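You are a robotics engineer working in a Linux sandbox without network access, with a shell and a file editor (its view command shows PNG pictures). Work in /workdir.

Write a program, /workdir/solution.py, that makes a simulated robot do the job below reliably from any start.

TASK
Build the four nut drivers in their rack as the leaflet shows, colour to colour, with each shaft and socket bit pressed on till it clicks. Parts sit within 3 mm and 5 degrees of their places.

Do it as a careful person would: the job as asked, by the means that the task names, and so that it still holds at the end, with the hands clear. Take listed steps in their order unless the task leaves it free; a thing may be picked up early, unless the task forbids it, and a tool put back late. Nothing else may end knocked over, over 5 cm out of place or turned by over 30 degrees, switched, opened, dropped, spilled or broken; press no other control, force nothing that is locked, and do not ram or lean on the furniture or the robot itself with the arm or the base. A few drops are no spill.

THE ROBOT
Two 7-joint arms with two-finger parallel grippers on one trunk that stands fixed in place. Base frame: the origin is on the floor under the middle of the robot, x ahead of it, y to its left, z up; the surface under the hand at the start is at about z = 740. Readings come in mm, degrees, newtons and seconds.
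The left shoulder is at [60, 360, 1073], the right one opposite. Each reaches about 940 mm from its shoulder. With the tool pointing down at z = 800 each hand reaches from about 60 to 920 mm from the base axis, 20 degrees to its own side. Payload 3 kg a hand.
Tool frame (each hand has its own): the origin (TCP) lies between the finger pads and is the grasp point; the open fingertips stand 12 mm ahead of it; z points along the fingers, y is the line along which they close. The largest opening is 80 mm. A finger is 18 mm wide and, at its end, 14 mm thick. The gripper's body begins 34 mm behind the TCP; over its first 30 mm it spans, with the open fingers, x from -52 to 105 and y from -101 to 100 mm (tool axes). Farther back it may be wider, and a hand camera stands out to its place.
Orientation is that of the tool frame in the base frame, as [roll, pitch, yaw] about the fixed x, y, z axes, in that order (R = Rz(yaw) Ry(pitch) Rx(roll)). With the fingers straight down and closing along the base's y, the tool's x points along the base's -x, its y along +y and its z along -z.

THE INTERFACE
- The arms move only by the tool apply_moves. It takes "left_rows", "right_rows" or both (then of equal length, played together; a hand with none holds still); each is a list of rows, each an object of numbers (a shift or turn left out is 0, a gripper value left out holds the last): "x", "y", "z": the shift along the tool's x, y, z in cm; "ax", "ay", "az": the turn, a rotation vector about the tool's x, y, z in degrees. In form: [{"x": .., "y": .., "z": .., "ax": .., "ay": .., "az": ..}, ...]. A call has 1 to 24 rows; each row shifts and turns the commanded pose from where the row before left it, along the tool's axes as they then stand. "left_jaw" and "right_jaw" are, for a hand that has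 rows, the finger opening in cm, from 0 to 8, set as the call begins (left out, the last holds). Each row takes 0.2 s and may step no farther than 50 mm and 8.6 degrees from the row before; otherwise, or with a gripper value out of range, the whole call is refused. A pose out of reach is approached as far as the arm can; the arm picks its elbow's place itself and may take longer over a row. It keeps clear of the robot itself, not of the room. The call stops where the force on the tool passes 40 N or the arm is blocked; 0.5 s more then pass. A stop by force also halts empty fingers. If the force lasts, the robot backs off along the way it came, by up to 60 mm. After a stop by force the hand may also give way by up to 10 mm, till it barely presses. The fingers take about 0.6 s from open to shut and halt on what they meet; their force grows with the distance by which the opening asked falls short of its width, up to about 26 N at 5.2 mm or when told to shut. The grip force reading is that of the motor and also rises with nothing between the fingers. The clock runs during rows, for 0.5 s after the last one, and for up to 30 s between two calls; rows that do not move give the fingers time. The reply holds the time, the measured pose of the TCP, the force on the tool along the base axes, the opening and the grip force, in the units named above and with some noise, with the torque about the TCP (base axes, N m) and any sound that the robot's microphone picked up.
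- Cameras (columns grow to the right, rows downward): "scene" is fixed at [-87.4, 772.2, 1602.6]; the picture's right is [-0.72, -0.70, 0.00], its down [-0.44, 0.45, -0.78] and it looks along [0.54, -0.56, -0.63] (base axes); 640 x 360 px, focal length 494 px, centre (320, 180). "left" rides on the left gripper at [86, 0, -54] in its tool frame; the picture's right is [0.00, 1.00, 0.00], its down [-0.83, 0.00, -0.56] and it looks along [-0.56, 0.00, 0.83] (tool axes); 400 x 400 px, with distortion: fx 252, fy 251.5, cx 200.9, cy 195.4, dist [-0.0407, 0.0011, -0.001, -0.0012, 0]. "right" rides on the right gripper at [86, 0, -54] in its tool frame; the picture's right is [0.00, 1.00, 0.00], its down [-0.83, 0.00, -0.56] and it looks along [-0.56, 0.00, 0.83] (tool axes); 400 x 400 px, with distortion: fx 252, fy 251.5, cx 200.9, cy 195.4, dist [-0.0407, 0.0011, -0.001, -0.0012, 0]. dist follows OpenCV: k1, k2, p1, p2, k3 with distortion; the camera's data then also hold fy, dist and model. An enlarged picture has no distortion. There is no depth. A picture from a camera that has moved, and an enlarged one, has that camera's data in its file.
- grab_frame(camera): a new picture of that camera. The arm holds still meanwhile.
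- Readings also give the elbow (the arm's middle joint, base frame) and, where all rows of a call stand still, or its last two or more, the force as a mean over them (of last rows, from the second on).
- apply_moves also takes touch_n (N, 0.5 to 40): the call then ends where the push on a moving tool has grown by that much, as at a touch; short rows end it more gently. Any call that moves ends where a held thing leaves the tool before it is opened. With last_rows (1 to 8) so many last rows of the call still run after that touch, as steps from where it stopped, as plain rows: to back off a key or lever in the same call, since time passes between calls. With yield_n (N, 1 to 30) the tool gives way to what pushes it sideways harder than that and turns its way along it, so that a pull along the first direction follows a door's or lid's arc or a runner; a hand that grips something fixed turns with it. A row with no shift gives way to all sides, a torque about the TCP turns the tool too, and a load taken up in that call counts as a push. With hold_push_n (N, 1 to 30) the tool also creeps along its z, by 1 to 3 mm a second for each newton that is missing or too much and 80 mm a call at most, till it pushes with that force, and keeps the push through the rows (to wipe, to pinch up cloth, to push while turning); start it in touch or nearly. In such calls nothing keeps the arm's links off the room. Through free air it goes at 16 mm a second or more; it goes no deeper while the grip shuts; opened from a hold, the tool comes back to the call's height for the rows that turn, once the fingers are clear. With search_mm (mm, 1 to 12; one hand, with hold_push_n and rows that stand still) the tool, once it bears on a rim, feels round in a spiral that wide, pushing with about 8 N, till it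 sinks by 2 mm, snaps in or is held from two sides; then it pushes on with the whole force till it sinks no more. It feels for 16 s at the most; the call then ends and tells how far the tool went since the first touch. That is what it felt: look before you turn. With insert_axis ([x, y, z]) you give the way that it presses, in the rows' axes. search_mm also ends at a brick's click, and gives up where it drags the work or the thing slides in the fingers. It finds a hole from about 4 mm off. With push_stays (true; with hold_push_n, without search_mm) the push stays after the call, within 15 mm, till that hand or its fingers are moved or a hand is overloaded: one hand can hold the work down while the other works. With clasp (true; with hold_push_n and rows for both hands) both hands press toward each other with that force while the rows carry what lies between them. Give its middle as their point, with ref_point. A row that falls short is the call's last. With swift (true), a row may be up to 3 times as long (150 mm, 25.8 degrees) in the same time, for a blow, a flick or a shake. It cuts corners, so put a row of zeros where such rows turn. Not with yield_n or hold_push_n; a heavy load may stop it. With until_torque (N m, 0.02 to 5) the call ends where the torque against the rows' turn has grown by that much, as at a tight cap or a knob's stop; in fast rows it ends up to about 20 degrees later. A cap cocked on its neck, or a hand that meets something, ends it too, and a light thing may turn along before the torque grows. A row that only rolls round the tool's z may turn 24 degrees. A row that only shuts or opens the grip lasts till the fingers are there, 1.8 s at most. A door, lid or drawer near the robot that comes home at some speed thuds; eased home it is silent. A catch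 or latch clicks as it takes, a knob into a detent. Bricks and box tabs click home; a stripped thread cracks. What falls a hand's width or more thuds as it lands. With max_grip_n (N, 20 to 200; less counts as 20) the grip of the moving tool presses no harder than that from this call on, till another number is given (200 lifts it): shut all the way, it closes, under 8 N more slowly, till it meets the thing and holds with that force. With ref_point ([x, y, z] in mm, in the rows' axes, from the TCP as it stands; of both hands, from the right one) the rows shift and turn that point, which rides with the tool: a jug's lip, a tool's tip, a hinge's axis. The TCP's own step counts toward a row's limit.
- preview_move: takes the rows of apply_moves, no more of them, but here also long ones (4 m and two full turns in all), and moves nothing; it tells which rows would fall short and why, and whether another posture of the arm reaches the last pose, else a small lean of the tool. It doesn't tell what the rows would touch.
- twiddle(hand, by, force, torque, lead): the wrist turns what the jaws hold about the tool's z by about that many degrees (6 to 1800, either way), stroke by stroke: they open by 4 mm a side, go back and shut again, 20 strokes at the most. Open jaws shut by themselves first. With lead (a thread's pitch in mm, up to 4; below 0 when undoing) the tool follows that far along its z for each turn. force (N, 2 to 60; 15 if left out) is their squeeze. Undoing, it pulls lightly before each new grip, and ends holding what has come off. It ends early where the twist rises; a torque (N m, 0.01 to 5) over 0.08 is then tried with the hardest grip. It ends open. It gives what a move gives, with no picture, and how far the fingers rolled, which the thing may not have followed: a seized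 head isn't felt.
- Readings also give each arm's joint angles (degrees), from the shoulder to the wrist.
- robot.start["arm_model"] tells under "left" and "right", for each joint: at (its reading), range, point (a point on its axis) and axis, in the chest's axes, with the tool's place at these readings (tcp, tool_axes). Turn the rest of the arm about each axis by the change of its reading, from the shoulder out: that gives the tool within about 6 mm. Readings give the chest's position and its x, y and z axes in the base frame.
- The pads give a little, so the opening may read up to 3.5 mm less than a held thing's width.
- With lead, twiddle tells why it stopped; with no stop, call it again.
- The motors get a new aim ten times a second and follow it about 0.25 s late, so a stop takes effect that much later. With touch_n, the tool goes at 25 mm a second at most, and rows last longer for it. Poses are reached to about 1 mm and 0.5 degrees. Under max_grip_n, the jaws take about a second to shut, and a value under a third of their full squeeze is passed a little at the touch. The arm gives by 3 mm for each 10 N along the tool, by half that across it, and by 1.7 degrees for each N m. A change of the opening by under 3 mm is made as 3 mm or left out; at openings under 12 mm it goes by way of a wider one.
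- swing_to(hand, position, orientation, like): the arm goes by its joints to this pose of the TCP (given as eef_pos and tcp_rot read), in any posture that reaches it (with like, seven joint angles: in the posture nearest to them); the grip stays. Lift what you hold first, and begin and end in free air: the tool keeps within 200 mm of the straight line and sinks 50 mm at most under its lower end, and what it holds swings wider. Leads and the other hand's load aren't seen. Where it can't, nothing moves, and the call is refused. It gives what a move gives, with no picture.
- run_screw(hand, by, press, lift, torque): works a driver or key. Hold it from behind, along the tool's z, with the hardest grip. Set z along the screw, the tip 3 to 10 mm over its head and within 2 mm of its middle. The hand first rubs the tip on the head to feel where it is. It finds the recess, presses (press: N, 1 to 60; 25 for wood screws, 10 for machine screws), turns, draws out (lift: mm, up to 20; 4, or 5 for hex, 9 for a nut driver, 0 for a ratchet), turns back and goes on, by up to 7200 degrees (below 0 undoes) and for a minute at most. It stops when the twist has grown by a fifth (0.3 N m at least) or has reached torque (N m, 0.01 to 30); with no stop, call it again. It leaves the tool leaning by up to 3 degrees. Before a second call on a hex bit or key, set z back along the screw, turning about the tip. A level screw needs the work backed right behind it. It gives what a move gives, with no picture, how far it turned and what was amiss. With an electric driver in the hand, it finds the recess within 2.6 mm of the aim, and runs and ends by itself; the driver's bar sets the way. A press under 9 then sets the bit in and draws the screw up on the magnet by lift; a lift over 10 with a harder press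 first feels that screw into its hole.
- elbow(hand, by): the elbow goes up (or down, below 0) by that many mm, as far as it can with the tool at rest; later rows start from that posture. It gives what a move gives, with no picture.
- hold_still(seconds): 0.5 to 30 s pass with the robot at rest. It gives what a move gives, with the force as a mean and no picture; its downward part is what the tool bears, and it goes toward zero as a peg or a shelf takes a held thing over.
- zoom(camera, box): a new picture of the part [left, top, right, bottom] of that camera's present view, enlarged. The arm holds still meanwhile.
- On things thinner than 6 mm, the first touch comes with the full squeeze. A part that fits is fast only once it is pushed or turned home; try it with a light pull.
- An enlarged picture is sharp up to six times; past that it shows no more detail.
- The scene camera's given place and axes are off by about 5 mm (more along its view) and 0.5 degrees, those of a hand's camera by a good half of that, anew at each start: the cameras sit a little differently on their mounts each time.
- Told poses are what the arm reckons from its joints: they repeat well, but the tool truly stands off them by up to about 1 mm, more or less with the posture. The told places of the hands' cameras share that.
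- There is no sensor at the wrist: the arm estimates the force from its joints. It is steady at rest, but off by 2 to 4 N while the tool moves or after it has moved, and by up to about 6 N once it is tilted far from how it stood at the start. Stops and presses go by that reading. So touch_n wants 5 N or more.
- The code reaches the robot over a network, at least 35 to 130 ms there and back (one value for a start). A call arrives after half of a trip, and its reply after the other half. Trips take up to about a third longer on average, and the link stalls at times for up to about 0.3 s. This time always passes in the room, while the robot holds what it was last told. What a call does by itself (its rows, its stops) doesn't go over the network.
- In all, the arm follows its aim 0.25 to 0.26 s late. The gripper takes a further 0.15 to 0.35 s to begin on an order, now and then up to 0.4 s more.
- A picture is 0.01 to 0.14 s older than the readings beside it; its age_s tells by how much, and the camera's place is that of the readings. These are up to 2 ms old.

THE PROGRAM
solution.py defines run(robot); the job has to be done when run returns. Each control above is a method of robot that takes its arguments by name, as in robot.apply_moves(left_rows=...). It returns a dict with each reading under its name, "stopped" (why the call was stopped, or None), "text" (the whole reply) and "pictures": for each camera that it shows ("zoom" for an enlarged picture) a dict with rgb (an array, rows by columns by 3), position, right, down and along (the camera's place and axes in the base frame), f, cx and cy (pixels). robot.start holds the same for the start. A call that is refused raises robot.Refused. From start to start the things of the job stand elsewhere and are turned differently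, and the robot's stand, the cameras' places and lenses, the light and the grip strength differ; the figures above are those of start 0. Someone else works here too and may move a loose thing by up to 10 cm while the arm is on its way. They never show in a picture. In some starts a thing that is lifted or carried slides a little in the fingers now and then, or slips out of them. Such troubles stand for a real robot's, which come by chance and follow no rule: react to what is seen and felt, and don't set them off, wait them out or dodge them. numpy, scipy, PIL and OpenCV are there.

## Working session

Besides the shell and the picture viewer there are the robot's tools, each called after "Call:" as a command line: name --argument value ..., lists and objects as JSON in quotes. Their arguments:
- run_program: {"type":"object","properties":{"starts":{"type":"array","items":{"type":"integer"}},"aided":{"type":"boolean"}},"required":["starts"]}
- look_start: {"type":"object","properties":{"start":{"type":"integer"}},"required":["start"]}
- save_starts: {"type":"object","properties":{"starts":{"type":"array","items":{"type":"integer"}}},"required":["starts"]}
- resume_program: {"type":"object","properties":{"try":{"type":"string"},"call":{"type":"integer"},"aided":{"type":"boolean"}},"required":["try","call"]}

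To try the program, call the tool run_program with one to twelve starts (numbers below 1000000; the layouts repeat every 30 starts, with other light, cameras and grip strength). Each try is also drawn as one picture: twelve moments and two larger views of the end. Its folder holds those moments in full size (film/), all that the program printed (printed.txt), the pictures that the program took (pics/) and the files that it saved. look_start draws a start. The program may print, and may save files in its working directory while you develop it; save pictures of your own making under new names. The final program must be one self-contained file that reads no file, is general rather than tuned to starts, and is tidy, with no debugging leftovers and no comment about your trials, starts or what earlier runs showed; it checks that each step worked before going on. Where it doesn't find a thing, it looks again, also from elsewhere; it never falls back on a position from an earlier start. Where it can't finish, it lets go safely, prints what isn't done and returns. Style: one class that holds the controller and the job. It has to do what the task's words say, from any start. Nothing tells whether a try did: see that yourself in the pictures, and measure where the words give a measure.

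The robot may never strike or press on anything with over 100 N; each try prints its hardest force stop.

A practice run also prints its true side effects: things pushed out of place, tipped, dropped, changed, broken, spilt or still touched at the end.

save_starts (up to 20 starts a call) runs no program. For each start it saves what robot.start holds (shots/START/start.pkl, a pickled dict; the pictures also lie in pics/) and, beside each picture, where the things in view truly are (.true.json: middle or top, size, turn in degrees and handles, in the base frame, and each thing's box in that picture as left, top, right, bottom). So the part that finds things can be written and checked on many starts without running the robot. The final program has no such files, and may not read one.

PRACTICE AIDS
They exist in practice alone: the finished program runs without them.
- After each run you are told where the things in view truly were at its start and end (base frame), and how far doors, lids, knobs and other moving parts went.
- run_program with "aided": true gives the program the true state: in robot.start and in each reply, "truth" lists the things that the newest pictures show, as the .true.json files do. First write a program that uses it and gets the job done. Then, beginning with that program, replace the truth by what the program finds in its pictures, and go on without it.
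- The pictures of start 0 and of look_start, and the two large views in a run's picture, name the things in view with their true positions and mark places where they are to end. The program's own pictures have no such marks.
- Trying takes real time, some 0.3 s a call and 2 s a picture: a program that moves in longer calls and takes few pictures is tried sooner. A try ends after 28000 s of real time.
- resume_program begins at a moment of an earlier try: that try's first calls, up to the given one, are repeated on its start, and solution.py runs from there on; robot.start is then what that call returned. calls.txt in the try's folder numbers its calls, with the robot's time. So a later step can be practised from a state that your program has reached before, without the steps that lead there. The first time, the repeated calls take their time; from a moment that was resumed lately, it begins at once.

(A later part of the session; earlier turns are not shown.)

```bash
cd /workdir; export OMP_NUM_THREADS=1; python vt.py 35.161 4 52-63; cat vt.py; sed -n 120,208p src/a_geom.py; cat dev.py
```

```text
import json,time,pickle,glob
for _f in sorted(glob.glob('/workdir/src/*.py')): pass
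exec(''.join(open(_f).read() for _f in sorted(glob.glob('/workdir/src/*.py')))+open('/workdir/dev.py').read())
np.set_printoptions(precision=2,suppress=True,linewidth=170)
def draw(view,things,S=2):
    I=cv2.resize(np.ascontiguousarray(view.rgb[...,::-1]).astype(np.uint8),None,fx=S,fy=S,interpolation=cv2.INTER_CUBIC)
    e=view.eye; view.eye=getattr(view,'fitted_eye',e)
    for t in things:
        _,_,px,ac,_,_=outline(t,view,things)
        for p in px: cv2.circle(I,tuple(int(round(v)) for v in ((p+.5)*S-.5)*4),4,(255,255,255) if t.colour!='dark' else (0,255,0),-1,cv2.LINE_AA,2)
    view.eye=e
    return I
def wire(I,view,S,col=(255,0,255),k=1):
    sg=np.column_stack(grid(*[(-1,1)]*3))
    for s in S:
        c=s[0]+sg*s[1]@s[2:]
        if ((c-view.eye)@view.axes[2]).min()<10: continue
        p=(project(view,c)*k).round().astype(int)
        for i in range(8):
            for b in (1,2,4):
                if not i&b: cv2.line(I,tuple(map(int,p[i])),tuple(map(int,p[i|b])),col,1,cv2.LINE_AA)
    return I
def tile(ims,cols,out='/tmp/m.png'):
    while len(ims)%cols: ims.append(np.zeros_like(ims[0]))
    cv2.imwrite(out,np.vstack([np.hstack(ims[i:i+cols]) for i in range(0,len(ims),cols)]))
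def rundir(run):
    r,_,st=str(run).partition('.'); return glob.glob('/workdir/runs/%03d_start%s'%(int(r),st or '*'))[0]
def V(run,n):
    d=pickle.load(open(rundir(run)+'/v%03d.pkl'%n,'rb')); d['rgb']=cv2.imdecode(d['rgb'],1).astype(np.float32); return SimpleNamespace(**d)
def bgr(v): return np.ascontiguousarray(v.rgb[...,::-1]).astype(np.uint8)
def offline(state):
    b=Builder.__new__(Builder); b.__dict__.update(state); b.log=lambda tag,*a: print(tag,*[fmt(x) for x in a]); b.sounds=''; b.misgrips=[]; b.balks={h:[] for h in SIDE}; b.in_doubt=False; return b
def label(I,t):
    cv2.putText(I,str(t),(4,16),0,.55,(0,0,0),3); cv2.putText(I,str(t),(4,16),0,.55,(255,255,255),1); return I
if __name__=='__main__':
    import sys
    run=sys.argv[1]; cols=int(sys.argv[2]); ns=[]
    for a in sys.argv[3:]:
        if '.' in a: run=a
        else: ns+=[(run,n) for n in range(int(a.split('-')[0]),int(a.split('-')[-1])+1)]
    tile([label(bgr(V(r,n)),'%s %d %s'%(r,n,V(r,n).hand)) for r,n in ns],cols)
    own, seen = (np.array(points) * (1, 1, 0) for points in zip(*pairs))
    R = Rotation.align_vectors(np.vstack([seen - seen.mean(0), EZ]), np.vstack([own - own.mean(0), EZ]))[0].as_matrix()
    return seen.mean(0) - R @ own.mean(0) + BOARD_TOP * EZ, R


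def circle(n):
    a = np.arange(n) * 2 * np.pi / n
    return np.column_stack([np.cos(a), np.sin(a), np.zeros(n)])


def grid(*values):
    """All combinations of the values, as one flat array for each."""
    return [a.ravel() for a in np.meshgrid(*(np.array(v, float) for v in values), indexing='ij')]


DOWN = frame(-EZ, EY)
ORIGIN = np.zeros(3), np.eye(3)
PARK = {hand: (np.array([400, 560 * side, 1060.]), DOWN) for hand, side in SIDE.items()}


def profile(kind, colour):
    """A part's outline as rows of (height, radius, whether the stretch up to the next row is coloured)."""
    r = BIT_RADIUS[colour]
    handle = [(0, 0, 1), (.02, 11, 1), (2, 13, 1), (69, 13, 1), (74, 11.4, 1), (78, 11.4, 1), (82, 13, 0),
              (90, 13, 1), (91.98, 10.8, 1), (92, 0, 0)]
    shaft = [(0, 0, 0), (.02, 2, 0), (1.5, 3.5, 0), (32, 3.5, 1), (32.02, 5.9, 1), (62, 5.9, 1), (64, 3.8, 0),
             (80, 3.8, 0), (82.5, 5.8, 0), (88, 5.8, 0), (88.02, 3.7, 0), (94, 3.7, 0), (95.98, 2.2, 0), (96, 0, 0)]
    bit = [(0, 0, 0), (.02, r - .7, 0), (.7, r, 0), (3, r, 1), (19, r, 0), (24.3, r, 0), (24.98, r - .7, 0), (25, 0, 0)]
    driver = handle[:-1] + [(s + 60, q, c) for s, q, c in shaft[4:]]
    return np.array({'handle': handle, 'shaft': shaft, 'bit': bit, 'driver': driver}[kind], float)


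def bounds(shape):
    """The box round a turned shape, as a list of one (low corner, high corner)."""
    length, r = shape[:, :2].max(0)
    return [((-r, -r, 0), (r, r, length))]


def gripper_boxes(width):
    """The hand as boxes (low corner, high corner) in the tool frame, for one opening or several.

    The first six are the fingers, from their tips up."""
    finger = np.array([((-9, 0, -5), (9, 14, 12)), ((-10, 7, -16), (10, 21, -5)), ((-10.5, 7, -34), (10.5, 27, -16))])
    body = [((-20, -101, -60), (20, 101, -34)), ((-31, -101, -108), (31, 101, -60)), ((-52, -16, -83), (-20, 16, -47)),
            ((74, -14, -84), (108, 14, -52)), ((30, -14, -100), (84, 14, -72)), ((-43, -88, -148), (43, 43, -108)),
            ((-43, -43, -260), (43, 43, -148))]
    shut = np.sort([box * (1, side, 1) for box in finger for side in (1, -1)] + body, 1)
    return shut + np.multiply.outer(width / 2, np.outer([1, -1] * 3 + [0] * len(body), EY)[:, None])


def solids(pose, boxes):
    """Boxes in the frame of a pose as solids in the room: rows of (middle, half sizes, three axes)."""
    boxes, axes = np.asarray(boxes, float), pose[1].swapaxes(-1, -2)
    middles = boxes.mean(-2) @ axes + pose[0][..., None, :]
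    rows = np.empty(middles.shape[:-1] + (5, 3))
    rows[..., 0, :], rows[..., 1, :], rows[..., 2:, :] = middles, np.ptp(boxes, axis=-2) / 2, axes[..., None, :, :]
    return rows


def tops(rows):
    """How high each solid reaches."""
    return rows[:, 0, 2] + (rows[:, 1] * abs(rows[:, 2:, 2])).sum(1)


def rods(a, b, radius):
    """A square rod from each point a to its point b, as sets of one solid."""
    length = np.linalg.norm(b - a, axis=-1)[..., None, None, None]
    return solids((a, frame(b - a, EZ)), [(-radius, -radius, 0), (radius, radius, 0)] + length * [0 * EZ, EZ])


def clearance(sets, others, enough=40):
    """How far each set of solids stays from the other solids at least; below 0 where they overlap."""
    result = np.full(len(sets), float(enough))
    if not len(sets):
        return result
    middles, reach = sets[..., 0, :].reshape(-1, 3), np.linalg.norm(sets[..., 1, :], axis=-1)
    away = np.linalg.norm(others[:, 0] - np.clip(others[:, 0], middles.min(0), middles.max(0)), axis=1)
    for other in others[away < np.linalg.norm(others[:, 1], axis=1) + reach.max() + enough]:
        outside = np.maximum(abs((sets[..., 0, :] - other[0]) @ other[2:].T) - other[1], 0)
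        near = np.nonzero(np.linalg.norm(outside, axis=-1) < reach + enough)
        rows = sets[near]
        if not len(rows):
            continue
        # Two boxes are as far apart as their shadows on any line; face normals and edge crossings are the lines to try.
        own, its = rows[:, 2:], np.broadcast_to(other[2:], rows[:, 2:].shape)
        lines = unit(np.concatenate([own, its, np.cross(own[:, :, None], its[:, None]).reshape(-1, 9, 3) + 1e-9], 1))
        gap = abs(lines @ (rows[:, 0] - other[0])[..., None]) - abs(lines @ own.swapaxes(1, 2)) @ rows[:, 1, :, None]
        np.minimum.at(result, near[0], (gap[..., 0] - abs(lines @ other[2:].T) @ other[1]).max(1))
    return result


# ======== development harness
import warnings; warnings.simplefilter('ignore')
import pickle, json, time, sys, copy, traceback
np.set_printoptions(precision=2, suppress=True, linewidth=220)
class Tap:
    def __init__(s, robot):
        s.r = robot; s.Refused = robot.Refused; s.start = dict(robot.start); s.n = 0; s.truth = {}
        s.take(robot.start)
    def take(s, r):
        for t in r.get('truth') or (): s.truth[t['name']] = t
    def __getattr__(s, k):
        f = getattr(s.r, k)
        def g(**kw):
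            s.n += 1; r = f(**kw); s.take(r)
            if r.get('stopped') and 'changed by as much' not in r['stopped']: print('#%d v0 t%.0f STOPPED:' % (s.n, r['t']), k, r['stopped'], r['left_contact_force'], r['right_contact_force'], file=LOG, flush=True)
            return r
        return g
def fmt(x):
    if isinstance(x, SimpleNamespace) and hasattr(x, 'kind'):
        return '<%s %s %s %s ax %s m %s>' % (x.colour, x.kind, getattr(x, 'state', ''), None if x.pose is None else middle(x), None if x.pose is None else x.pose[1][:, 2], [None if m is None else round(m, 2) for m in x.match])
    if isinstance(x, tuple) and len(x) == 2 and getattr(x[1], 'shape', 0) == (3, 3):
        return '(%s %s)' % (x[0], Rotation.from_matrix(x[1]).as_euler('xyz', degrees=True).round(1))
    if isinstance(x, (list, tuple)): return '[' + ' '.join(fmt(v) for v in x) + ']'
    if isinstance(x, (float, np.floating)): return '%.2f' % x
    return str(x)
LOG = open('log.txt', 'w') if __name__ != 'vt' and 'vt.py' not in sys.argv[0] else sys.stdout
class Dev(Builder):
    def __init__(s, robot):
        super().__init__(Tap(robot)); s.nv = 0
    def view(s, hand, picture):
        v = super().view(hand, picture); v.n = s.nv; v.hand = hand; s.nv += 1
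        d = dict(vars(v)); d['rgb'] = cv2.imencode('.png', v.rgb.astype(np.uint8))[1]; d['channels'] = {}
        d['world'] = s.state(); d['truth'] = s.robot.truth
        pickle.dump(d, open('v%03d.pkl' % v.n, 'wb'))
        return v
    def state(s):
        return {k: getattr(s, k) for k in ('board', 'rack', 'clutter', 'held', 'parts', 'lens', 'aim', 'chain')} | {'now': {k: v for k, v in s.now.items() if k != 'pictures'}}
    def log(s, tag, *a):
        tr = ''
        for x in a[:1]:
            if isinstance(x, SimpleNamespace) and hasattr(x, 'kind'):
                t = s.robot.truth.get('%s %s %s' % (x.colour, 'socket' if x.kind == 'bit' else 'driver', x.kind))
                if t and x.pose is not None: tr = ' TRUE %s tilt %s err %s' % (t['centre'], t['tilt'], ends(x).mean(0) - t['centre'])
        print('#%d v%d t%.0f %s:' % (s.robot.n, s.nv - 1, s.now['t'], tag), *[fmt(x) for x in a], tr, file=LOG, flush=True)
    def say(s, h, tag=''):
        n = s.now; s.log(tag, h, n[h + '_eef_pos'], n[h + '_tcp_rot'], 'F', n[h + '_contact_force'], 'w', n[h + '_width'], 'J', np.round(n[h + '_joint angles']).astype(int), s.sounds, (n['stopped'] or '')[:70])
    def swing(s, hand, pose, qs):
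        q0, t, q, n0 = s.joints(hand)[0], s.now['t'], qs[-1], s.robot.n
        try: super().swing(hand, pose, qs)
        finally:
            d = np.degrees(s.joints(hand) - q)[0]; late = s.now['t'] - t - np.degrees(abs(q - q0)).max() / 40
            if s.robot.n == n0 + 1 and (abs(d).max() > 10 or s.now['stopped']): s.say(hand, '  swing (IK diff %s late %.1f)' % (d.round(), late))
    def route(s, hand, goal):
        way = super().route(hand, goal)
        if not way: s.log('no way', hand, goal); pickle.dump((s.state(), hand, goal), open('noway%d.pkl' % s.robot.n, 'wb'))
        return way
```

View /tmp/m.png

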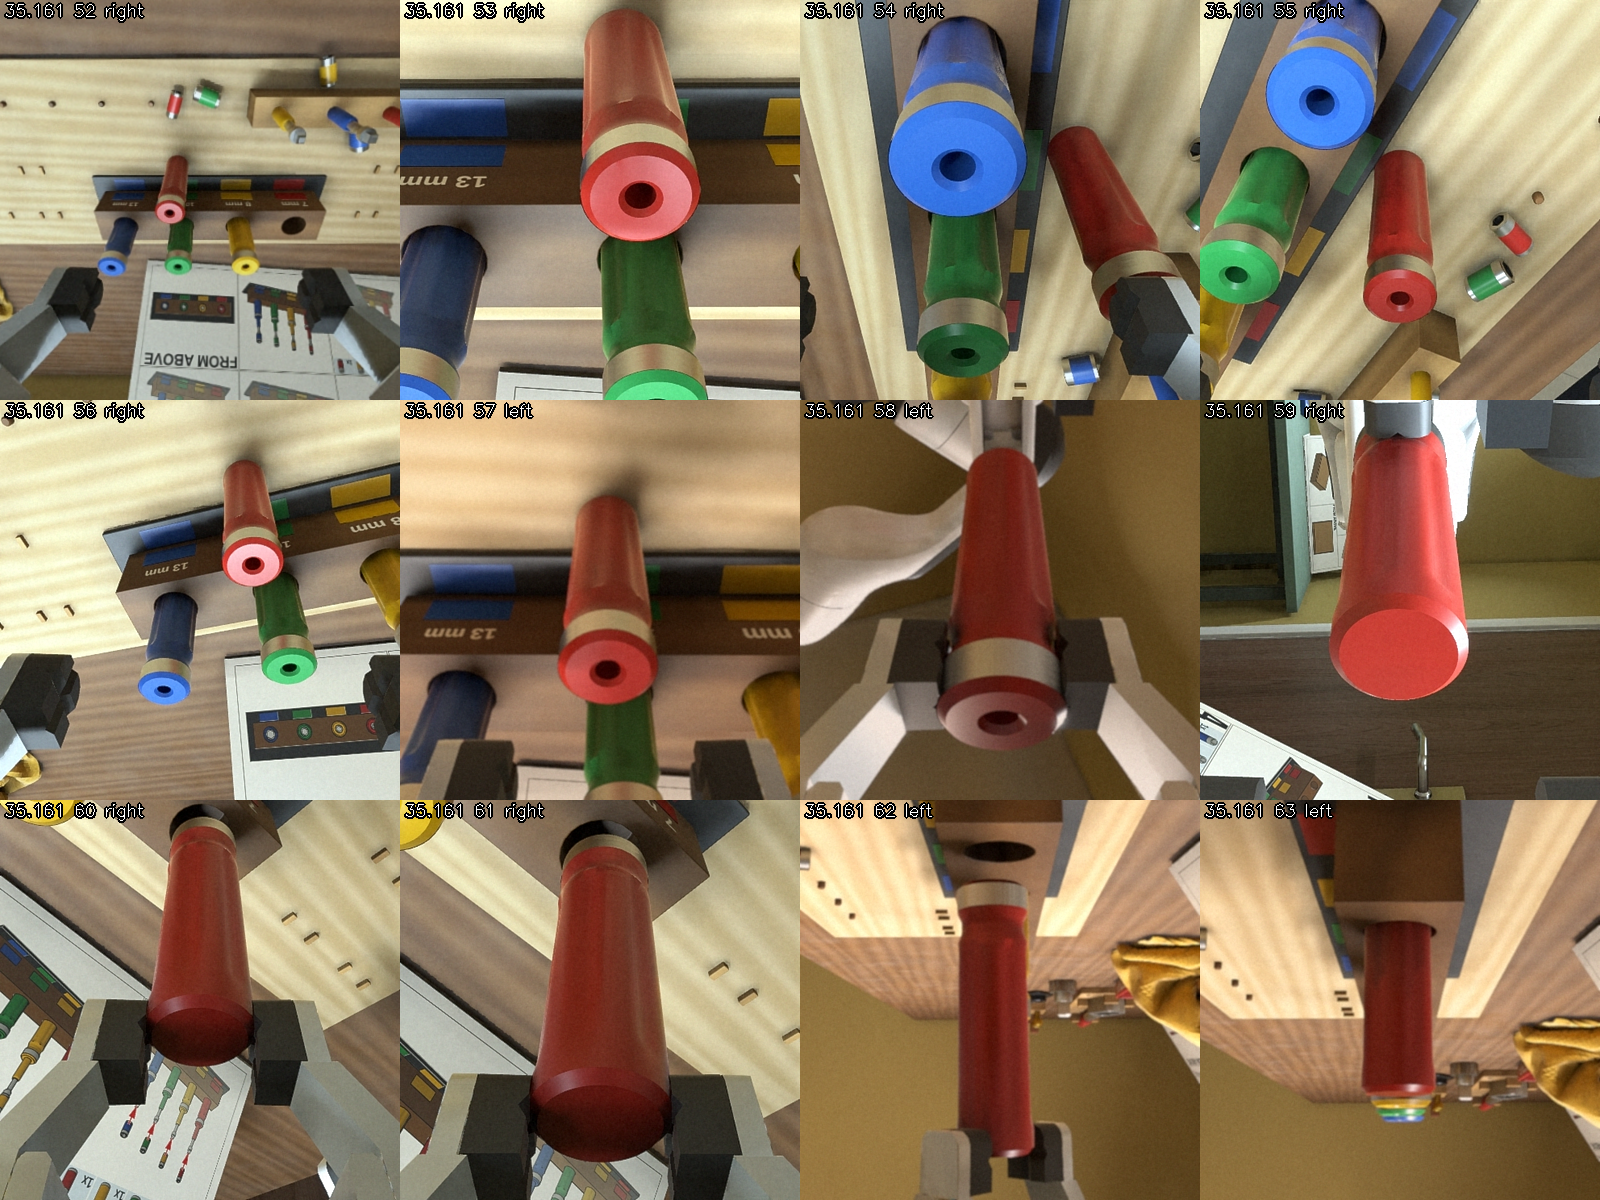

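```bash
cd /workdir; export OMP_NUM_THREADS=1; python sm.py 35.161 241 260 | cut -c1-300; grep -n "v5[2-6]" runs/035_start161/log.txt | cut -c1-300 | head -20; ls runs | wc -l; ls runs | sed 's/_start.*//' | sort | uniq -c | tail -15; ls *.py; python - <<'E'
import pickle
d=pickle.load(open('/workdir/runs/035_start161/v055.pkl','rb'))
print(d['truth']['red driver handle']); print(d['truth']['green driver handle'])
E
```

```text
#241 v0 t380 STOPPED: swing_to stopped (left hand): the held thing left the tool; the commanded pose is now the measured one [0.6, 1.6, 1.4] [1.5, 3.5, 1.8]
#241 v51 t380 swing (IK diff [4. 13. 2. -15. -2. -1. 21.] late 0.5): left [440.6 -80.4 980.0] [-176.2 3.5 149.2] F [0.6 1.6 1.4] w 0.0 thud stopped (left hand): the held thing left the tool; the commanded pose
#241 v51 t380 SETBACK: build it slipped out of the fingers
#245 v52 t387 strays: <red handle unseen [440.6 -80.4 740.] ax [1. 0. 0.] m [np.float64(0.7), np.float64(0.7)]> [[0.8 [450.4 -109.6 757.]] [0.6 [497.0 -118.8 757.]]] TRUE [440.0, -107.0, 795.0] tilt 0 err [5.6 26.6 -55.]
#255 v56 t398 identify: <red handle [440.1 -109.1 801.4] ax [0.0 -0.0 -1.] m [np.float64(0.6), np.float64(0.5)]> [[b 0.3] [b 0.3] [s 0.4] [h 0.5]] -0.8 TRUE [440.0, -107.0, 795.0] tilt 0 err [0.3 -2.2 1.4]
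#255 v56 t398 found: <red handle [439.7 -108.8 800.] ax [0. -0. -1.] m [np.float64(0.5), np.float64(0.4)]> TRUE [440.0, -107.0, 795.0] tilt 0 err [-0.2 -1.8 -0.]
#255 v56 t398 plan: <red handle loose [439.7 -108.8 800.] ax [0. -0. -1.] m [np.float64(0.7), np.float64(0.7)]> left True 1.6 ([439.7 -108.8 833.] [-180. 0. 180.]) 38.0 8 [0. 0. -8.] TRUE [440.0, -107.0, 795.0] tilt 0 err [-0.2 -1.8 -0.]
#260 v57 t410 refit: <red handle loose [438.7 -107.6 799.9] ax [0. -0.0 -1.] m [np.float64(0.6)]> ([439.7 -108.8 841.] [-180. 0. -177.9]) TRUE [440.0, -107.0, 795.0] tilt 0 err [-1.2 -0.7 -0.0]
89:#245 v52 t387 strays: <red handle unseen [440.6 -80.4 740. ] ax [1. 0. 0.] m [np.float64(0.76), np.float64(0.74)]> [[0.80 [ 450.47 -109.65  757.  ]] [0.68 [ 497.06 -118.83  757.  ]]]  TRUE [440.0, -107.0, 795.0] tilt 0 err [  5.6  26.6 -55. ]
90:#255 v56 t398 identify: <red handle  [ 440.19 -109.12  801.47] ax [ 0.03 -0.02 -1.  ] m [np.float64(0.65), np.float64(0.52)]> [[b 0.37] [b 0.39] [s 0.44] [h 0.58]] -0.85  TRUE [440.0, -107.0, 795.0] tilt 0 err [ 0.35 -2.22  1.47]
91:#255 v56 t398 found: <red handle  [ 439.78 -108.87  800.  ] ax [ 0. -0. -1.] m [np.float64(0.58), np.float64(0.48)]>  TRUE [440.0, -107.0, 795.0] tilt 0 err [-0.22 -1.87 -0.  ]
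92:#255 v56 t398 plan: <red handle loose [ 439.78 -108.87  800.  ] ax [ 0. -0. -1.] m [np.float64(0.76), np.float64(0.74)]> left True 1.67 ([ 439.78 -108.85  833.  ] [-180.    0.  180.]) 38.00 8 [ 0.  0. -8.]  TRUE [440.0, -107.0, 795.0] tilt 0 err [-0.22 -1.87 -0.  ]
122
      1 021
      1 022
      4 023
      1 024
      1 025
      6 026
     12 027
     12 028
     12 029
     12 030
     12 031
      1 032
     12 033
      1 034
     12 035
axes.py
cal.py
carry.py
colstat.py
dev.py
drop.py
ds.py
ed.py
edge.py
final.py
grid.py
kin.py
lib0.py
lib1.py
margin.py
meas.py
mock.py
mont.py
moved.py
rp.py
rp2.py
sl.py
sm.py
solution.py
sweep.py
t1.py
t2.py
t3.py
t4.py
t5.py
t6.py
truth.py
vt.py
x1.py
x2.py
x3.py
x4.py
x5.py
x6.py
x7.py
{'name': 'red driver handle', 'centre': [440.0, -107.0, 795.0], 'size': [26.0, 26.0, 92.0], 'yaw': -17.0, 'tilt': 0, 'foot_top_z': [749.0, 841.0]}
{'name': 'green driver handle', 'centre': [495.0, -102.0, 808.0], 'size': [26.0, 26.0, 92.0], 'yaw': -41.0, 'tilt': 0, 'foot_top_z': [762.0, 854.0]}
```

```bash
cd /workdir; cat src/c_arm.py src/d_base.py src/e_room.py
```

```text
# ---------------------------------------------------------------- arms

def arm_chain(start, hand):
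    arm, chest = start['arm_model'][hand], np.array(start['chest position'], float)
    axes = np.array(start['chest axes'], float)
    tool = Rotation.from_matrix((np.array(arm['tool_axes']) @ axes).T).as_matrix()
    joint_axes = unit(np.array(arm['axis']) @ axes)
    return SimpleNamespace(rest=np.radians(arm['at']), limits=np.radians(arm['range']), axes=joint_axes,
                           skews=np.array([np.cross(np.eye(3), a) for a in joint_axes]),
                           points=np.array(arm['point']) @ axes + chest,
                           tool=(np.array(arm['tcp']) @ axes + chest, tool))


def forward(chain, q):
    """Tool positions and rotations, joint points and joint axes for rows of joint angles."""
    R, t, points, axes = np.tile(np.eye(3), (len(q), 1, 1)), np.zeros((len(q), 3)), [], []
    for a, point, axis, K in zip((q - chain.rest).T[..., None, None], chain.points, chain.axes, chain.skews):
        points.append(R @ point + t)
        axes.append(R @ axis)
        R = R @ (np.eye(3) + np.sin(a) * K + (1 - np.cos(a)) * (K @ K))
        t = points[-1] - R @ point
    return R @ chain.tool[0] + t, R @ chain.tool[1], np.stack(points, 1), np.stack(axes, 1)


def solve(chain, poses, q, rounds=32):
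    """Joint angles near q for a stack of poses, and their margin: the degrees left to a joint's limit,
    or a third of the mm left to the trunk. It is below 0 for a pose out of reach."""
    for k in range(rounds):
        at, R, points, axes = forward(chain, q)
        error = np.hstack([(poses[0] - at) / 300, np.radians(rotvec(poses[1] @ R.swapaxes(1, 2)))])
        J = np.concatenate([np.cross(axes, at[:, None] - points) / 300, axes], 2)
        pull = (chain.rest - q) * (.5 if k < rounds - 8 else 0) * (np.arange(7) < 6)
        left = error - np.einsum('nji,nj->ni', J, pull)
        step = pull + (J @ np.linalg.solve(J.swapaxes(1, 2) @ J + 1e-3 * np.eye(6), left[..., None]))[..., 0]
        step *= np.minimum(1, .4 / np.maximum(1e-9, abs(step).max(1, keepdims=True)))
        q = np.clip(q + step, *chain.limits.T)
    margin = np.degrees(np.minimum(q - chain.limits[:, 0], chain.limits[:, 1] - q)).min(1)
    margin = np.minimum(margin, (np.linalg.norm(points[:, 3:5, :2], axis=2).min(1) - TRUNK) / 3)
    return q, np.where(np.linalg.norm(error, axis=1) < .003, margin, -1)


def postures(chain, poses):
    """The best posture for each of a stack of poses, and its margin."""
    n = len(poses[0])
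    q = np.tile(chain.rest, (3 * n, 1))
    q[:, 6] = np.tile(chain.limits[6].mean() + np.radians([-105, 0, 105]), n)
    q, margin = solve(chain, some(poses, np.arange(3 * n) // 3), q)
    best = 3 * np.arange(n) + margin.reshape(-1, 3).argmax(1)
    return q[best], margin[best]


def forearms(chain, q):
    """The forearm and wrist in each posture, as sets of solids."""
    _, R, points, axes = forward(chain, q)
    wrist, hinge = points[:, 4], axes[:, 5]
    return np.concatenate([solids((wrist, frame(wrist - points[:, 3], hinge)), [((-60, -65, -450), (60, 130, 35))]),
                           solids((wrist, frame(R[..., 2], hinge)), [((-135, -55, -80), (50, 55, 50))])], 1)


class Setback(Exception):
    """A step did not work out."""


class Builder:
    """Drives the two arms and does the job."""

    def __init__(self, robot):
        self.robot, self.now = robot, dict(robot.start)
        self.aim = {hand: self.pose(hand) for hand in SIDE}
        self.chain = {hand: arm_chain(robot.start, hand) for hand in SIDE}
        self.lens = {}
        for hand in SIDE:
            picture = robot.start['pictures'][hand]
            camera = np.array(picture['position']), np.column_stack([picture[k] for k in ('right', 'down', 'along')])
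            self.lens[hand] = SimpleNamespace(mount=compose(inverse(self.pose(hand)), camera), f=picture['f'],
                                              centre=np.array([picture['cx'], picture['cy']]), trim=ORIGIN)
        self.sounds = ''
        self.board = self.rack = None
        self.in_doubt = False  # whether the rack, or what is in it, may have been moved
        self.clutter = np.zeros((0, 5, 3))
        self.held = {hand: None for hand in SIDE}
        self.balks = {hand: [] for hand in SIDE}  # places that a hand has set out for in vain
        self.misgrips = []  # tool poses at which a grasp has failed
        # A part's state is 'unseen', 'loose', 'held' or 'seated'; home tells that it was pressed home when last let go.
        fresh = dict(state='unseen', home=False, searches=0, refusals=0, missed_at=ORIGIN[0])
        self.parts = {(kind, colour): model(kind, colour, **fresh) for kind in KINDS for colour in COLOURS}

    # ------------------------------------------------------------ readings and plain moves

    def pose(self, hand):
        return (np.array(self.now[hand + '_eef_pos'], float),
                Rotation.from_euler('xyz', self.now[hand + '_tcp_rot'], degrees=True).as_matrix())

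    def width(self, hand):
        return self.now[hand + '_width']

    def joints(self, hand):
        return np.radians([self.now[hand + '_joint angles']])

    def command(self, hand, control, /, **arguments):
        """One call that moves a hand. Returns why it was stopped, or None; notices a part that has left the fingers."""
        reply = control(**arguments)
        self.now.update(reply)
        self.sounds += str(reply.get('heard') or '')
        for holder, hold in self.held.items():
            if hold and self.width(holder) < 5:
                self.held[holder], self.aim[hand] = None, self.pose(hand)
                if not self.held[OTHER[holder]]:
                    below = self.pose(holder)[0] * (1, 1, 0) + TABLE * EZ
                    hold.part.pose, hold.part.state = posed(hold.part, below, EX), 'unseen'
                raise Setback('it slipped out of the fingers')
        return reply['stopped']

    def play(self, hand, rows, **options):
        return self.command(hand, self.robot.apply_moves, **{hand + '_rows': rows}, **options)

    def swing(self, hand, goal, q):
        """Goes through rows of joint angles to a pose; by halves, if one swing would stray or tilt a part too far."""
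        chain, n = self.chain[hand], len(q)
        (p, R), direct = forward(chain, q)[:2], forward(chain, np.linspace(q[0], q[-1], n))[0]
        wide = (np.linalg.norm(p - np.linspace(p[0], p[-1], n), axis=1).max() > 170
                or min(p[0, 2], p[-1, 2]) - p[:, 2].min() > 35 or np.linalg.norm(p - direct, axis=1).max() > 14
                or self.held[hand] and angle(R[1:, :, 2], R[:-1, :, 2]).sum() > 55)
        if wide or not self.swing_once(hand, goal, q[-1]):
            if n < 3:
                self.move(hand, goal)
            else:
                self.swing(hand, (p[n // 2], R[n // 2]), q[:n // 2 + 1])
                self.swing(hand, goal, q[n // 2:])

    def swing_once(self, hand, goal, q):
        """One swing to a pose in a given posture; tells whether the robot took it on."""
        turned = Rotation.from_matrix(goal[1]).as_euler('xyz', degrees=True)
        try:
            stopped = self.command(hand, self.robot.swing_to, hand=hand, position=goal[0].tolist(),
                                   orientation=turned.tolist(), like=np.degrees(q).tolist())
        except self.robot.Refused:
            self.log('swing refused', np.degrees(q))
            return False
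        self.aim[hand] = self.pose(hand)
        self.in_doubt |= bool(stopped)
        if stopped or apart(self.pose(hand), goal, 5, 3):
            raise Setback(f'the {hand} hand was stopped: {stopped or "it fell short"}')
        self.aim[hand] = goal
        return True

    def drive(self, hand, *poses, step=45., pause=0, **options):
        """Moves straight through the poses, step mm a row at most. Returns why it was stopped, or None."""
        rows, path = [], [self.aim[hand]]
        for p, R in list(poses) + [(poses or path)[-1]] * pause:
            p0, R0 = path[-1]
            swing = rotvec(R0.T @ R)
            n = int(max(np.linalg.norm(p - p0) / step, np.linalg.norm(swing) / 8.5)) + 1
            for k in range(1, n + 1):
                shift = path[-1][1].T @ (p - p0) / n / 10
                rows.append(dict(zip(('x', 'y', 'z', 'ax', 'ay', 'az'), map(float, (*shift, *swing / n)))))
                path.append((p0 + (p - p0) * k / n, R0 @ turn(swing, np.linalg.norm(swing) * k / n)))
        pressing = 'hold_push_n' in options
        for first in range(0, len(rows), 24):
            stopped = self.play(hand, rows[first:first + 24], **options)
            (p, R), (at, Rat) = path[min(first + 24, len(rows))], self.pose(hand)
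            short = not pressing and apart((p, R), (at, Rat), 10, 5)
            if stopped or short:
                break
        # The rows count from the commanded pose, which the readings follow loosely, and the arm gives under a push.
        if stopped:
            self.aim[hand] = at, Rat
        elif pressing or short or np.linalg.norm(at - p) > 3:
            push = -Rat[:, 2] @ self.now[hand + '_contact_force']
            self.aim[hand] = backed((at, Rat), -GIVE * push * (push > 5))
        else:
            gain, twist = .3 + .4 * min(1, np.linalg.norm(p - path[0][0]) / 200), rotvec(R.T @ Rat)
            self.aim[hand] = p + gain * (at - p), R @ turn(twist, .25 * np.linalg.norm(twist))
        return stopped or ('the arm fell short' if short else None)

    def move(self, hand, *poses, **options):
        """A drive that has to arrive."""
        stopped = self.drive(hand, *poses, **options)
        if stopped:
            self.in_doubt = True
            raise Setback(f'the {hand} hand was stopped: {stopped}')

    def settle(self, hand, pose, within=.5):
        """Goes to a nearby pose, again and again till the hand reads close to it."""
        for _ in range(5):
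            self.move(hand, pose, step=12)
            if np.linalg.norm((self.pose(hand)[0] - pose[0])[:2]) < within:
                return

    def draw_back(self, hand, by):
        self.move(hand, backed(self.aim[hand], min(by, 12)), step=6)
        if by > 12:
            self.move(hand, backed(self.aim[hand], by - 12), step=20)

    def jaws(self, hand, opening):
        if abs(self.width(hand) - opening) > 1.5:
            self.play(hand, [{'x': 0.}], **{hand + '_jaw': float(np.clip(opening, 0, 80)) / 10})

    # ------------------------------------------------------------ cameras

    def view(self, hand, picture):
        rgb, centre = picture['rgb'], np.array([picture['cx'], picture['cy']], float)
        if picture.get('dist') is not None:
            lens, plain = (np.array([[picture['f'], 0, centre[0]], [0, fy, centre[1]], [0, 0, 1]])
                           for fy in (picture.get('fy', picture['f']), picture['f']))
            rgb = cv2.undistort(rgb, lens, np.array(picture['dist'], float), None, plain)
        grown = np.array([-1, 1])[:, None]
        screens = [solids(self.pose(hand), gripper_boxes(self.width(hand))[:6] + .3 * grown),
                   solids(self.pose(OTHER[hand]), gripper_boxes(self.width(OTHER[hand])) + 1.5 * grown)]
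        if self.rack:
            screens += [solids(self.rack, [((-22, -128, 0), (22, 128, RACK_TOP - 2))]), solids(self.board, [STAND])]
        told = np.array(picture['position']), np.column_stack([picture[k] for k in ('right', 'down', 'along')])
        eye, R = compose(compose(self.pose(hand), self.lens[hand].trim), compose(inverse(self.pose(hand)), told))
        return SimpleNamespace(rgb=rgb.astype(np.float32), f=picture['f'], centre=centre, eye=eye, axes=R.T,
                               channels={}, doubt=.4, screens=np.concatenate(screens))

    def glance(self, hand):
        return self.view(hand, self.robot.grab_frame(camera=hand)['pictures'][hand])

    def close_up(self, hand, points, rim):
        """An enlarged picture that holds the points with rim mm around them."""
        lens, points = self.lens[hand], np.atleast_2d(points)
        eye, R = compose(self.pose(hand), lens.mount)
        camera = SimpleNamespace(eye=eye, axes=R.T, f=lens.f, centre=lens.centre)
        pixels = project(camera, points)
        low, high = pixels.min(0), pixels.max(0)
        size = int(np.clip((high - low).max() + 2 * rim * scale(camera, points.mean(0)), 64, 400))
        left, top = np.clip((low + high - size) / 2, 0, 400 - size).astype(int).tolist()
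        reply = self.robot.zoom(camera=hand, box=[left, top, left + size, top + size])
        return self.view(hand, reply['pictures']['zoom'])

    def calibrate(self, hand):
        """Finds how a camera sits off its told place, by the hand's own pads and two rack holes seen from two sides."""
        lines = np.array([[(6.4, 9.7, 11.7), (8.7, 9, -5.3), EY], [(8.7, 7.8, -5.4), (-8.5, 7.8, -5.3), EY],
                          [(6.4, 9.6, 11.6), (6.4, 0, 11.6), EZ], [(-8.5, 7.8, -5.2), (-8.5, 0, -5.2), -EZ]])
        lines[:, :2, 1] += self.width(hand) / 2
        sightings, sides = [], [1, -1]
        for yaw in (0, 180):
            self.travel(hand, (to_world(self.rack, (0, 64 * SIDE[hand], 270)), turn(EZ, yaw) @ DOWN))
            pose, doubt = self.pose(hand), (np.eye(3), (4, 4, 4), (.01, .01, .01))
            for side in sides.copy():
                pad = model('lines', 'dark', pose, doubt, lines=lines * (1, side, 1), pivot=lines[0, 1] * (1, side, 1))
                if self.sight(pad, self.close_up(hand, to_world(pose, pad.lines[:, 0]), 7), 7, pose, sightings):
                    sides.remove(side)
            holes = [model('rack', 'dark', self.rack, doubt, holes=[y], pivot=np.array([0, y, RACK_TOP]))
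                     for y in HOLE_Y.values() if y * SIDE[hand] > 0]
            view = self.close_up(hand, [middle(hole) for hole in holes], 30)
            for hole in holes:
                self.sight(hole, view, 12, pose, sightings)

        def misses(x):
            """How badly the sightings fit, given the camera's shift and turn and the rack's level shift and turn."""
            R, rows = turn(x[3:6], np.linalg.norm(x[3:6])), []
            rack = self.rack[0] + (*x[6:8], 0), turn(EZ, x[8]) @ self.rack[1]
            for thing, at, sight in sightings:
                is_pad = thing.kind == 'lines'
                spot = thing.pivot if is_pad else to_local(at, to_world(rack, thing.pivot))
                rows.append(np.cross(R @ sight, spot - eye - x[:3]) / (.1 if is_pad else .3))
            return np.concatenate(rows + [x / (3, 3, 3, .4, .4, .4, 20, 20, 5)])

        eye = self.lens[hand].mount[0]
        x = least_squares(misses, np.zeros(9), loss='soft_l1', f_scale=3).x
        self.log('calibrate', hand, x, len(sightings))
        R = turn(x[3:6], np.linalg.norm(x[3:6]))
        self.lens[hand].trim = eye + x[:3] - R @ eye, R

    @staticmethod
    def sight(thing, view, reach, pose, sightings):
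        """Notes the direction, in the frame of the tool at a pose, in which a thing shows; tells whether it does."""
        slide(thing, view, reach)
        fit([thing], [view])
        if quality(thing) > .5:
            sightings.append((thing, pose, unit(middle(thing) - view.eye) @ pose[1]))
        return quality(thing) > .5

    # ------------------------------------------------------------ the room, and ways through it

    def ground(self):
        table = solids(ORIGIN, [((0, -1500, TABLE - 100), (2000, 1500, TABLE))])
        return np.concatenate([table, solids(self.board, [BOARD])]) if self.board else table

    def seat(self, part):
        """Where the base of a part belongs."""
        return to_world(self.rack, (0, HOLE_Y[part.colour], HOLE_FLOOR + SIZES[part.kind].base))

    def things(self, without=(), finished=False):
        """All that stands on the table, as solids; if finished, as it will stand once the handles and shafts are in."""
        found = [self.clutter]
        if self.rack:
            pegs = [((-83, y - 3, 0), (-77, y + 3, 6)) for y in PEG_Y]
            ribs = [((x, y - 15, 0), (x + 11, y + 15, 9)) for y in CRADLE_Y.values() for x in (-7, 58)]
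            found += [solids(self.board, [STAND] + pegs + ribs), solids(self.rack, RACK)]
        for part in self.parts.values():
            if finished:
                found.append(solids((self.seat(part), self.rack[1]), bounds(part.shape)))
            gone = part.state == 'held' or finished and part.kind != 'bit' or any(part is other for other in without)
            if part.pose is not None and not gone:
                square = frame(part.pose[1][:, 2], self.board[1][:, 1] / 10 + EZ)
                found.append(solids((part.pose[0], square), bounds(part.shape)))
        return np.concatenate(found)

    def hand_solids(self, hand, poses, width=None):
        """A hand and what it holds, at one pose or a stack of them."""
        sets = [solids(poses, gripper_boxes(self.width(hand) if width is None else width))]
        if self.held[hand]:
            sets.append(solids(compose(poses, self.held[hand].grip), bounds(self.held[hand].part.shape)))
        return np.concatenate(sets, -3)

    def arm_solids(self, hand):
        forearm = forearms(self.chain[hand], self.joints(hand))[0]
        return np.concatenate([self.hand_solids(hand, self.pose(hand)), forearm])

    def room(self, hand):
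        """Everything that a hand has to stay clear of."""
        return np.concatenate([self.ground(), self.things(), self.arm_solids(OTHER[hand])])

    def ease(self, hand, poses, merit, room, most=60):
        """The merits of poses, less what their postures lack; only the most promising are tried, the rest get -inf."""
        tried, result = ranked(merit, most), np.full(len(merit), -np.inf)
        if len(tried):
            q, margin = postures(self.chain[hand], some(poses, tried))
            gaps = clearance(forearms(self.chain[hand], q), room, 20)
            fine = (margin > 4) & (gaps > 8)
            balks = sum(np.linalg.norm(poses[0][tried] - point, axis=1) < 80 for point in self.balks[hand])
            result[tried[fine]] = (merit[tried] - np.maximum(0, 25 - margin) / 4 - (20 - gaps) / 4 - 2 * balks)[fine]
        return result

    def gaps(self, hand, q, room):
        """How far a hand, what it holds and its forearm stay from the room in each posture."""
        chain = self.chain[hand]
        p, R = forward(chain, q)[:2]
        return np.minimum(clearance(self.hand_solids(hand, (p, R)), room), clearance(forearms(chain, q), room) + 8)

    def exits(self, hand, pose, q, room):
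        """The clear straight ways out of a pose, each as (cost, pose at its end, posture there)."""
        ways = [-length * pose[1][:, 2] for length in (0, 30, 70, 120, 190)]
        ways += [length * EZ for length in (35, 70, 120, 190)] + [120 * EZ - 110 * EX, 120 * (EZ - pose[1][:, 2])]
        ways = np.unique(np.round(ways), axis=0)
        p = pose[0] + (ways[:, None] * np.linspace(0, 1, 12)[:, None]).reshape(-1, 3)
        q, margin = solve(self.chain[hand], (p, np.tile(pose[1], (len(p), 1, 1))), np.tile(q, (len(p), 1)), 8)
        gaps = np.where(margin > 0, self.gaps(hand, q, room), -99).reshape(-1, 12)
        # A part is best carried low, and well back from the table's edge.
        costs = np.linalg.norm(ways, axis=1) + (np.maximum(0, -2 * ways[:, 0]) + ways[:, 2]) * bool(self.held[hand])
        return [(cost, shifted(pose, way), end) for cost, way, gap, end in zip(costs, ways, gaps, q[11::12])
                if not way.any() or gap[1:].min() > min(gap[0], 5) - 1]

    def route(self, hand, goal):
        """The cheapest clear way to a pose: straight out, a swing of the joints, straight in.

        Returns the swing's ends and postures, or None. A held part goes along a straight line where it can."""
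        chain, room, best = self.chain[hand], self.room(hand), (-np.inf,)
        pairs = itertools.product(self.exits(hand, self.aim[hand], self.joints(hand), room),
                                  self.exits(hand, goal, postures(chain, some(goal, None))[0], room))
        for (_, a, qa), (_, b, qb) in sorted(pairs, key=lambda pair: pair[0][0] + pair[1][0]):
            q = np.linspace(qa, qb, int(np.degrees(abs(qb - qa)).sum() / 5) + 2)
            if self.held[hand]:
                straight, margin = solve(chain, (np.linspace(a[0], b[0], len(q)), forward(chain, q)[1]), q, 8)
                q = straight if margin.min() > 0 else q
            best = max(best, (self.gaps(hand, q, room).min(), a, b, q), key=lambda way: way[0])
            if best[0] > 25:
                break
        return best[1:] if best[0] > 8 else None

    def travel(self, hand, *goals):
        """Goes to the first of the poses that has a clear way, and returns it."""
        for goal in goals:
            if not apart(self.pose(hand), goal):
                return goal
            way = self.route(hand, goal)
            if way:
                self.balks[hand].append(goal[0])
                if apart(self.aim[hand], way[0]):
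                    self.move(hand, way[0])
                self.swing(hand, *way[1:])
                if apart(way[1], goal):
                    self.move(hand, goal)
                self.balks[hand].pop()
                return goal
        raise Setback(f'the {hand} hand has no clear way')

    def park(self, hand):
        self.travel(hand, PARK[hand])

    def parked(self, hand):
        """A parked arm, as solids."""
        q = postures(self.chain[hand], some(PARK[hand], None))[0]
        return np.concatenate([solids(PARK[hand], gripper_boxes(80)), forearms(self.chain[hand], q)[0]])

    def vantage(self, hand, target, elevations, distances, liking, pitches=(0,), room=None):
        """The best tool poses for looking at a target; liking rates the lines of sight.

        The first elevation, distance and pitch of the tool are liked best."""
        room, mount = self.room(hand) if room is None else room, self.lens[hand].mount
        heading, elevation, distance, pitch = grid(range(0, 360, 15), elevations, distances, pitches)
        sight, R = (turn(EZ, heading) @ turn(EY, elevation))[..., 0], turn(EZ, heading) @ turn(EY, -pitch) @ DOWN
        eye = target - sight * distance[:, None]
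        poses = eye - R @ mount[0], R
        gaps = clearance(self.hand_solids(hand, poses, 80), room)
        screens = np.concatenate([self.things(), self.arm_solids(OTHER[hand])])
        in_sight = clearance(rods(eye, target - 25 * sight, 1), screens, 12)
        merit = (liking(sight) + gaps / 10 + np.clip(in_sight, -4, 12) / 1.5 - abs(distance - distances[0]) / 25
                 - abs(elevation - elevations[0]) / 8 - abs(pitch - pitches[0]) / 8)
        return best_of(poses, self.ease(hand, poses, np.where(gaps > 18, merit, -np.inf), room, 150))

    def look_at(self, target, distance, liking=lambda sight: 6 * sight[:, 0], hand=None, elevations=(62, 54, 70)):
        """Takes a free hand's camera to where it sees the target from above, and returns that hand."""
        nearer = 'left' if target[1] > 0 else 'right'
        for hand in [hand] if hand else [h for h in (nearer, OTHER[nearer]) if not self.held[h]]:
            if abs(self.pose(OTHER[hand])[0][1] - target[1]) < 330:
                self.park(OTHER[hand])
            poses = self.vantage(hand, target, elevations, distance + np.array([0, 50, 110]), liking)
            if poses:
                self.travel(hand, *poses)
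                self.jaws(hand, 80)
                return hand
        raise Setback('there is no place to look from')
```

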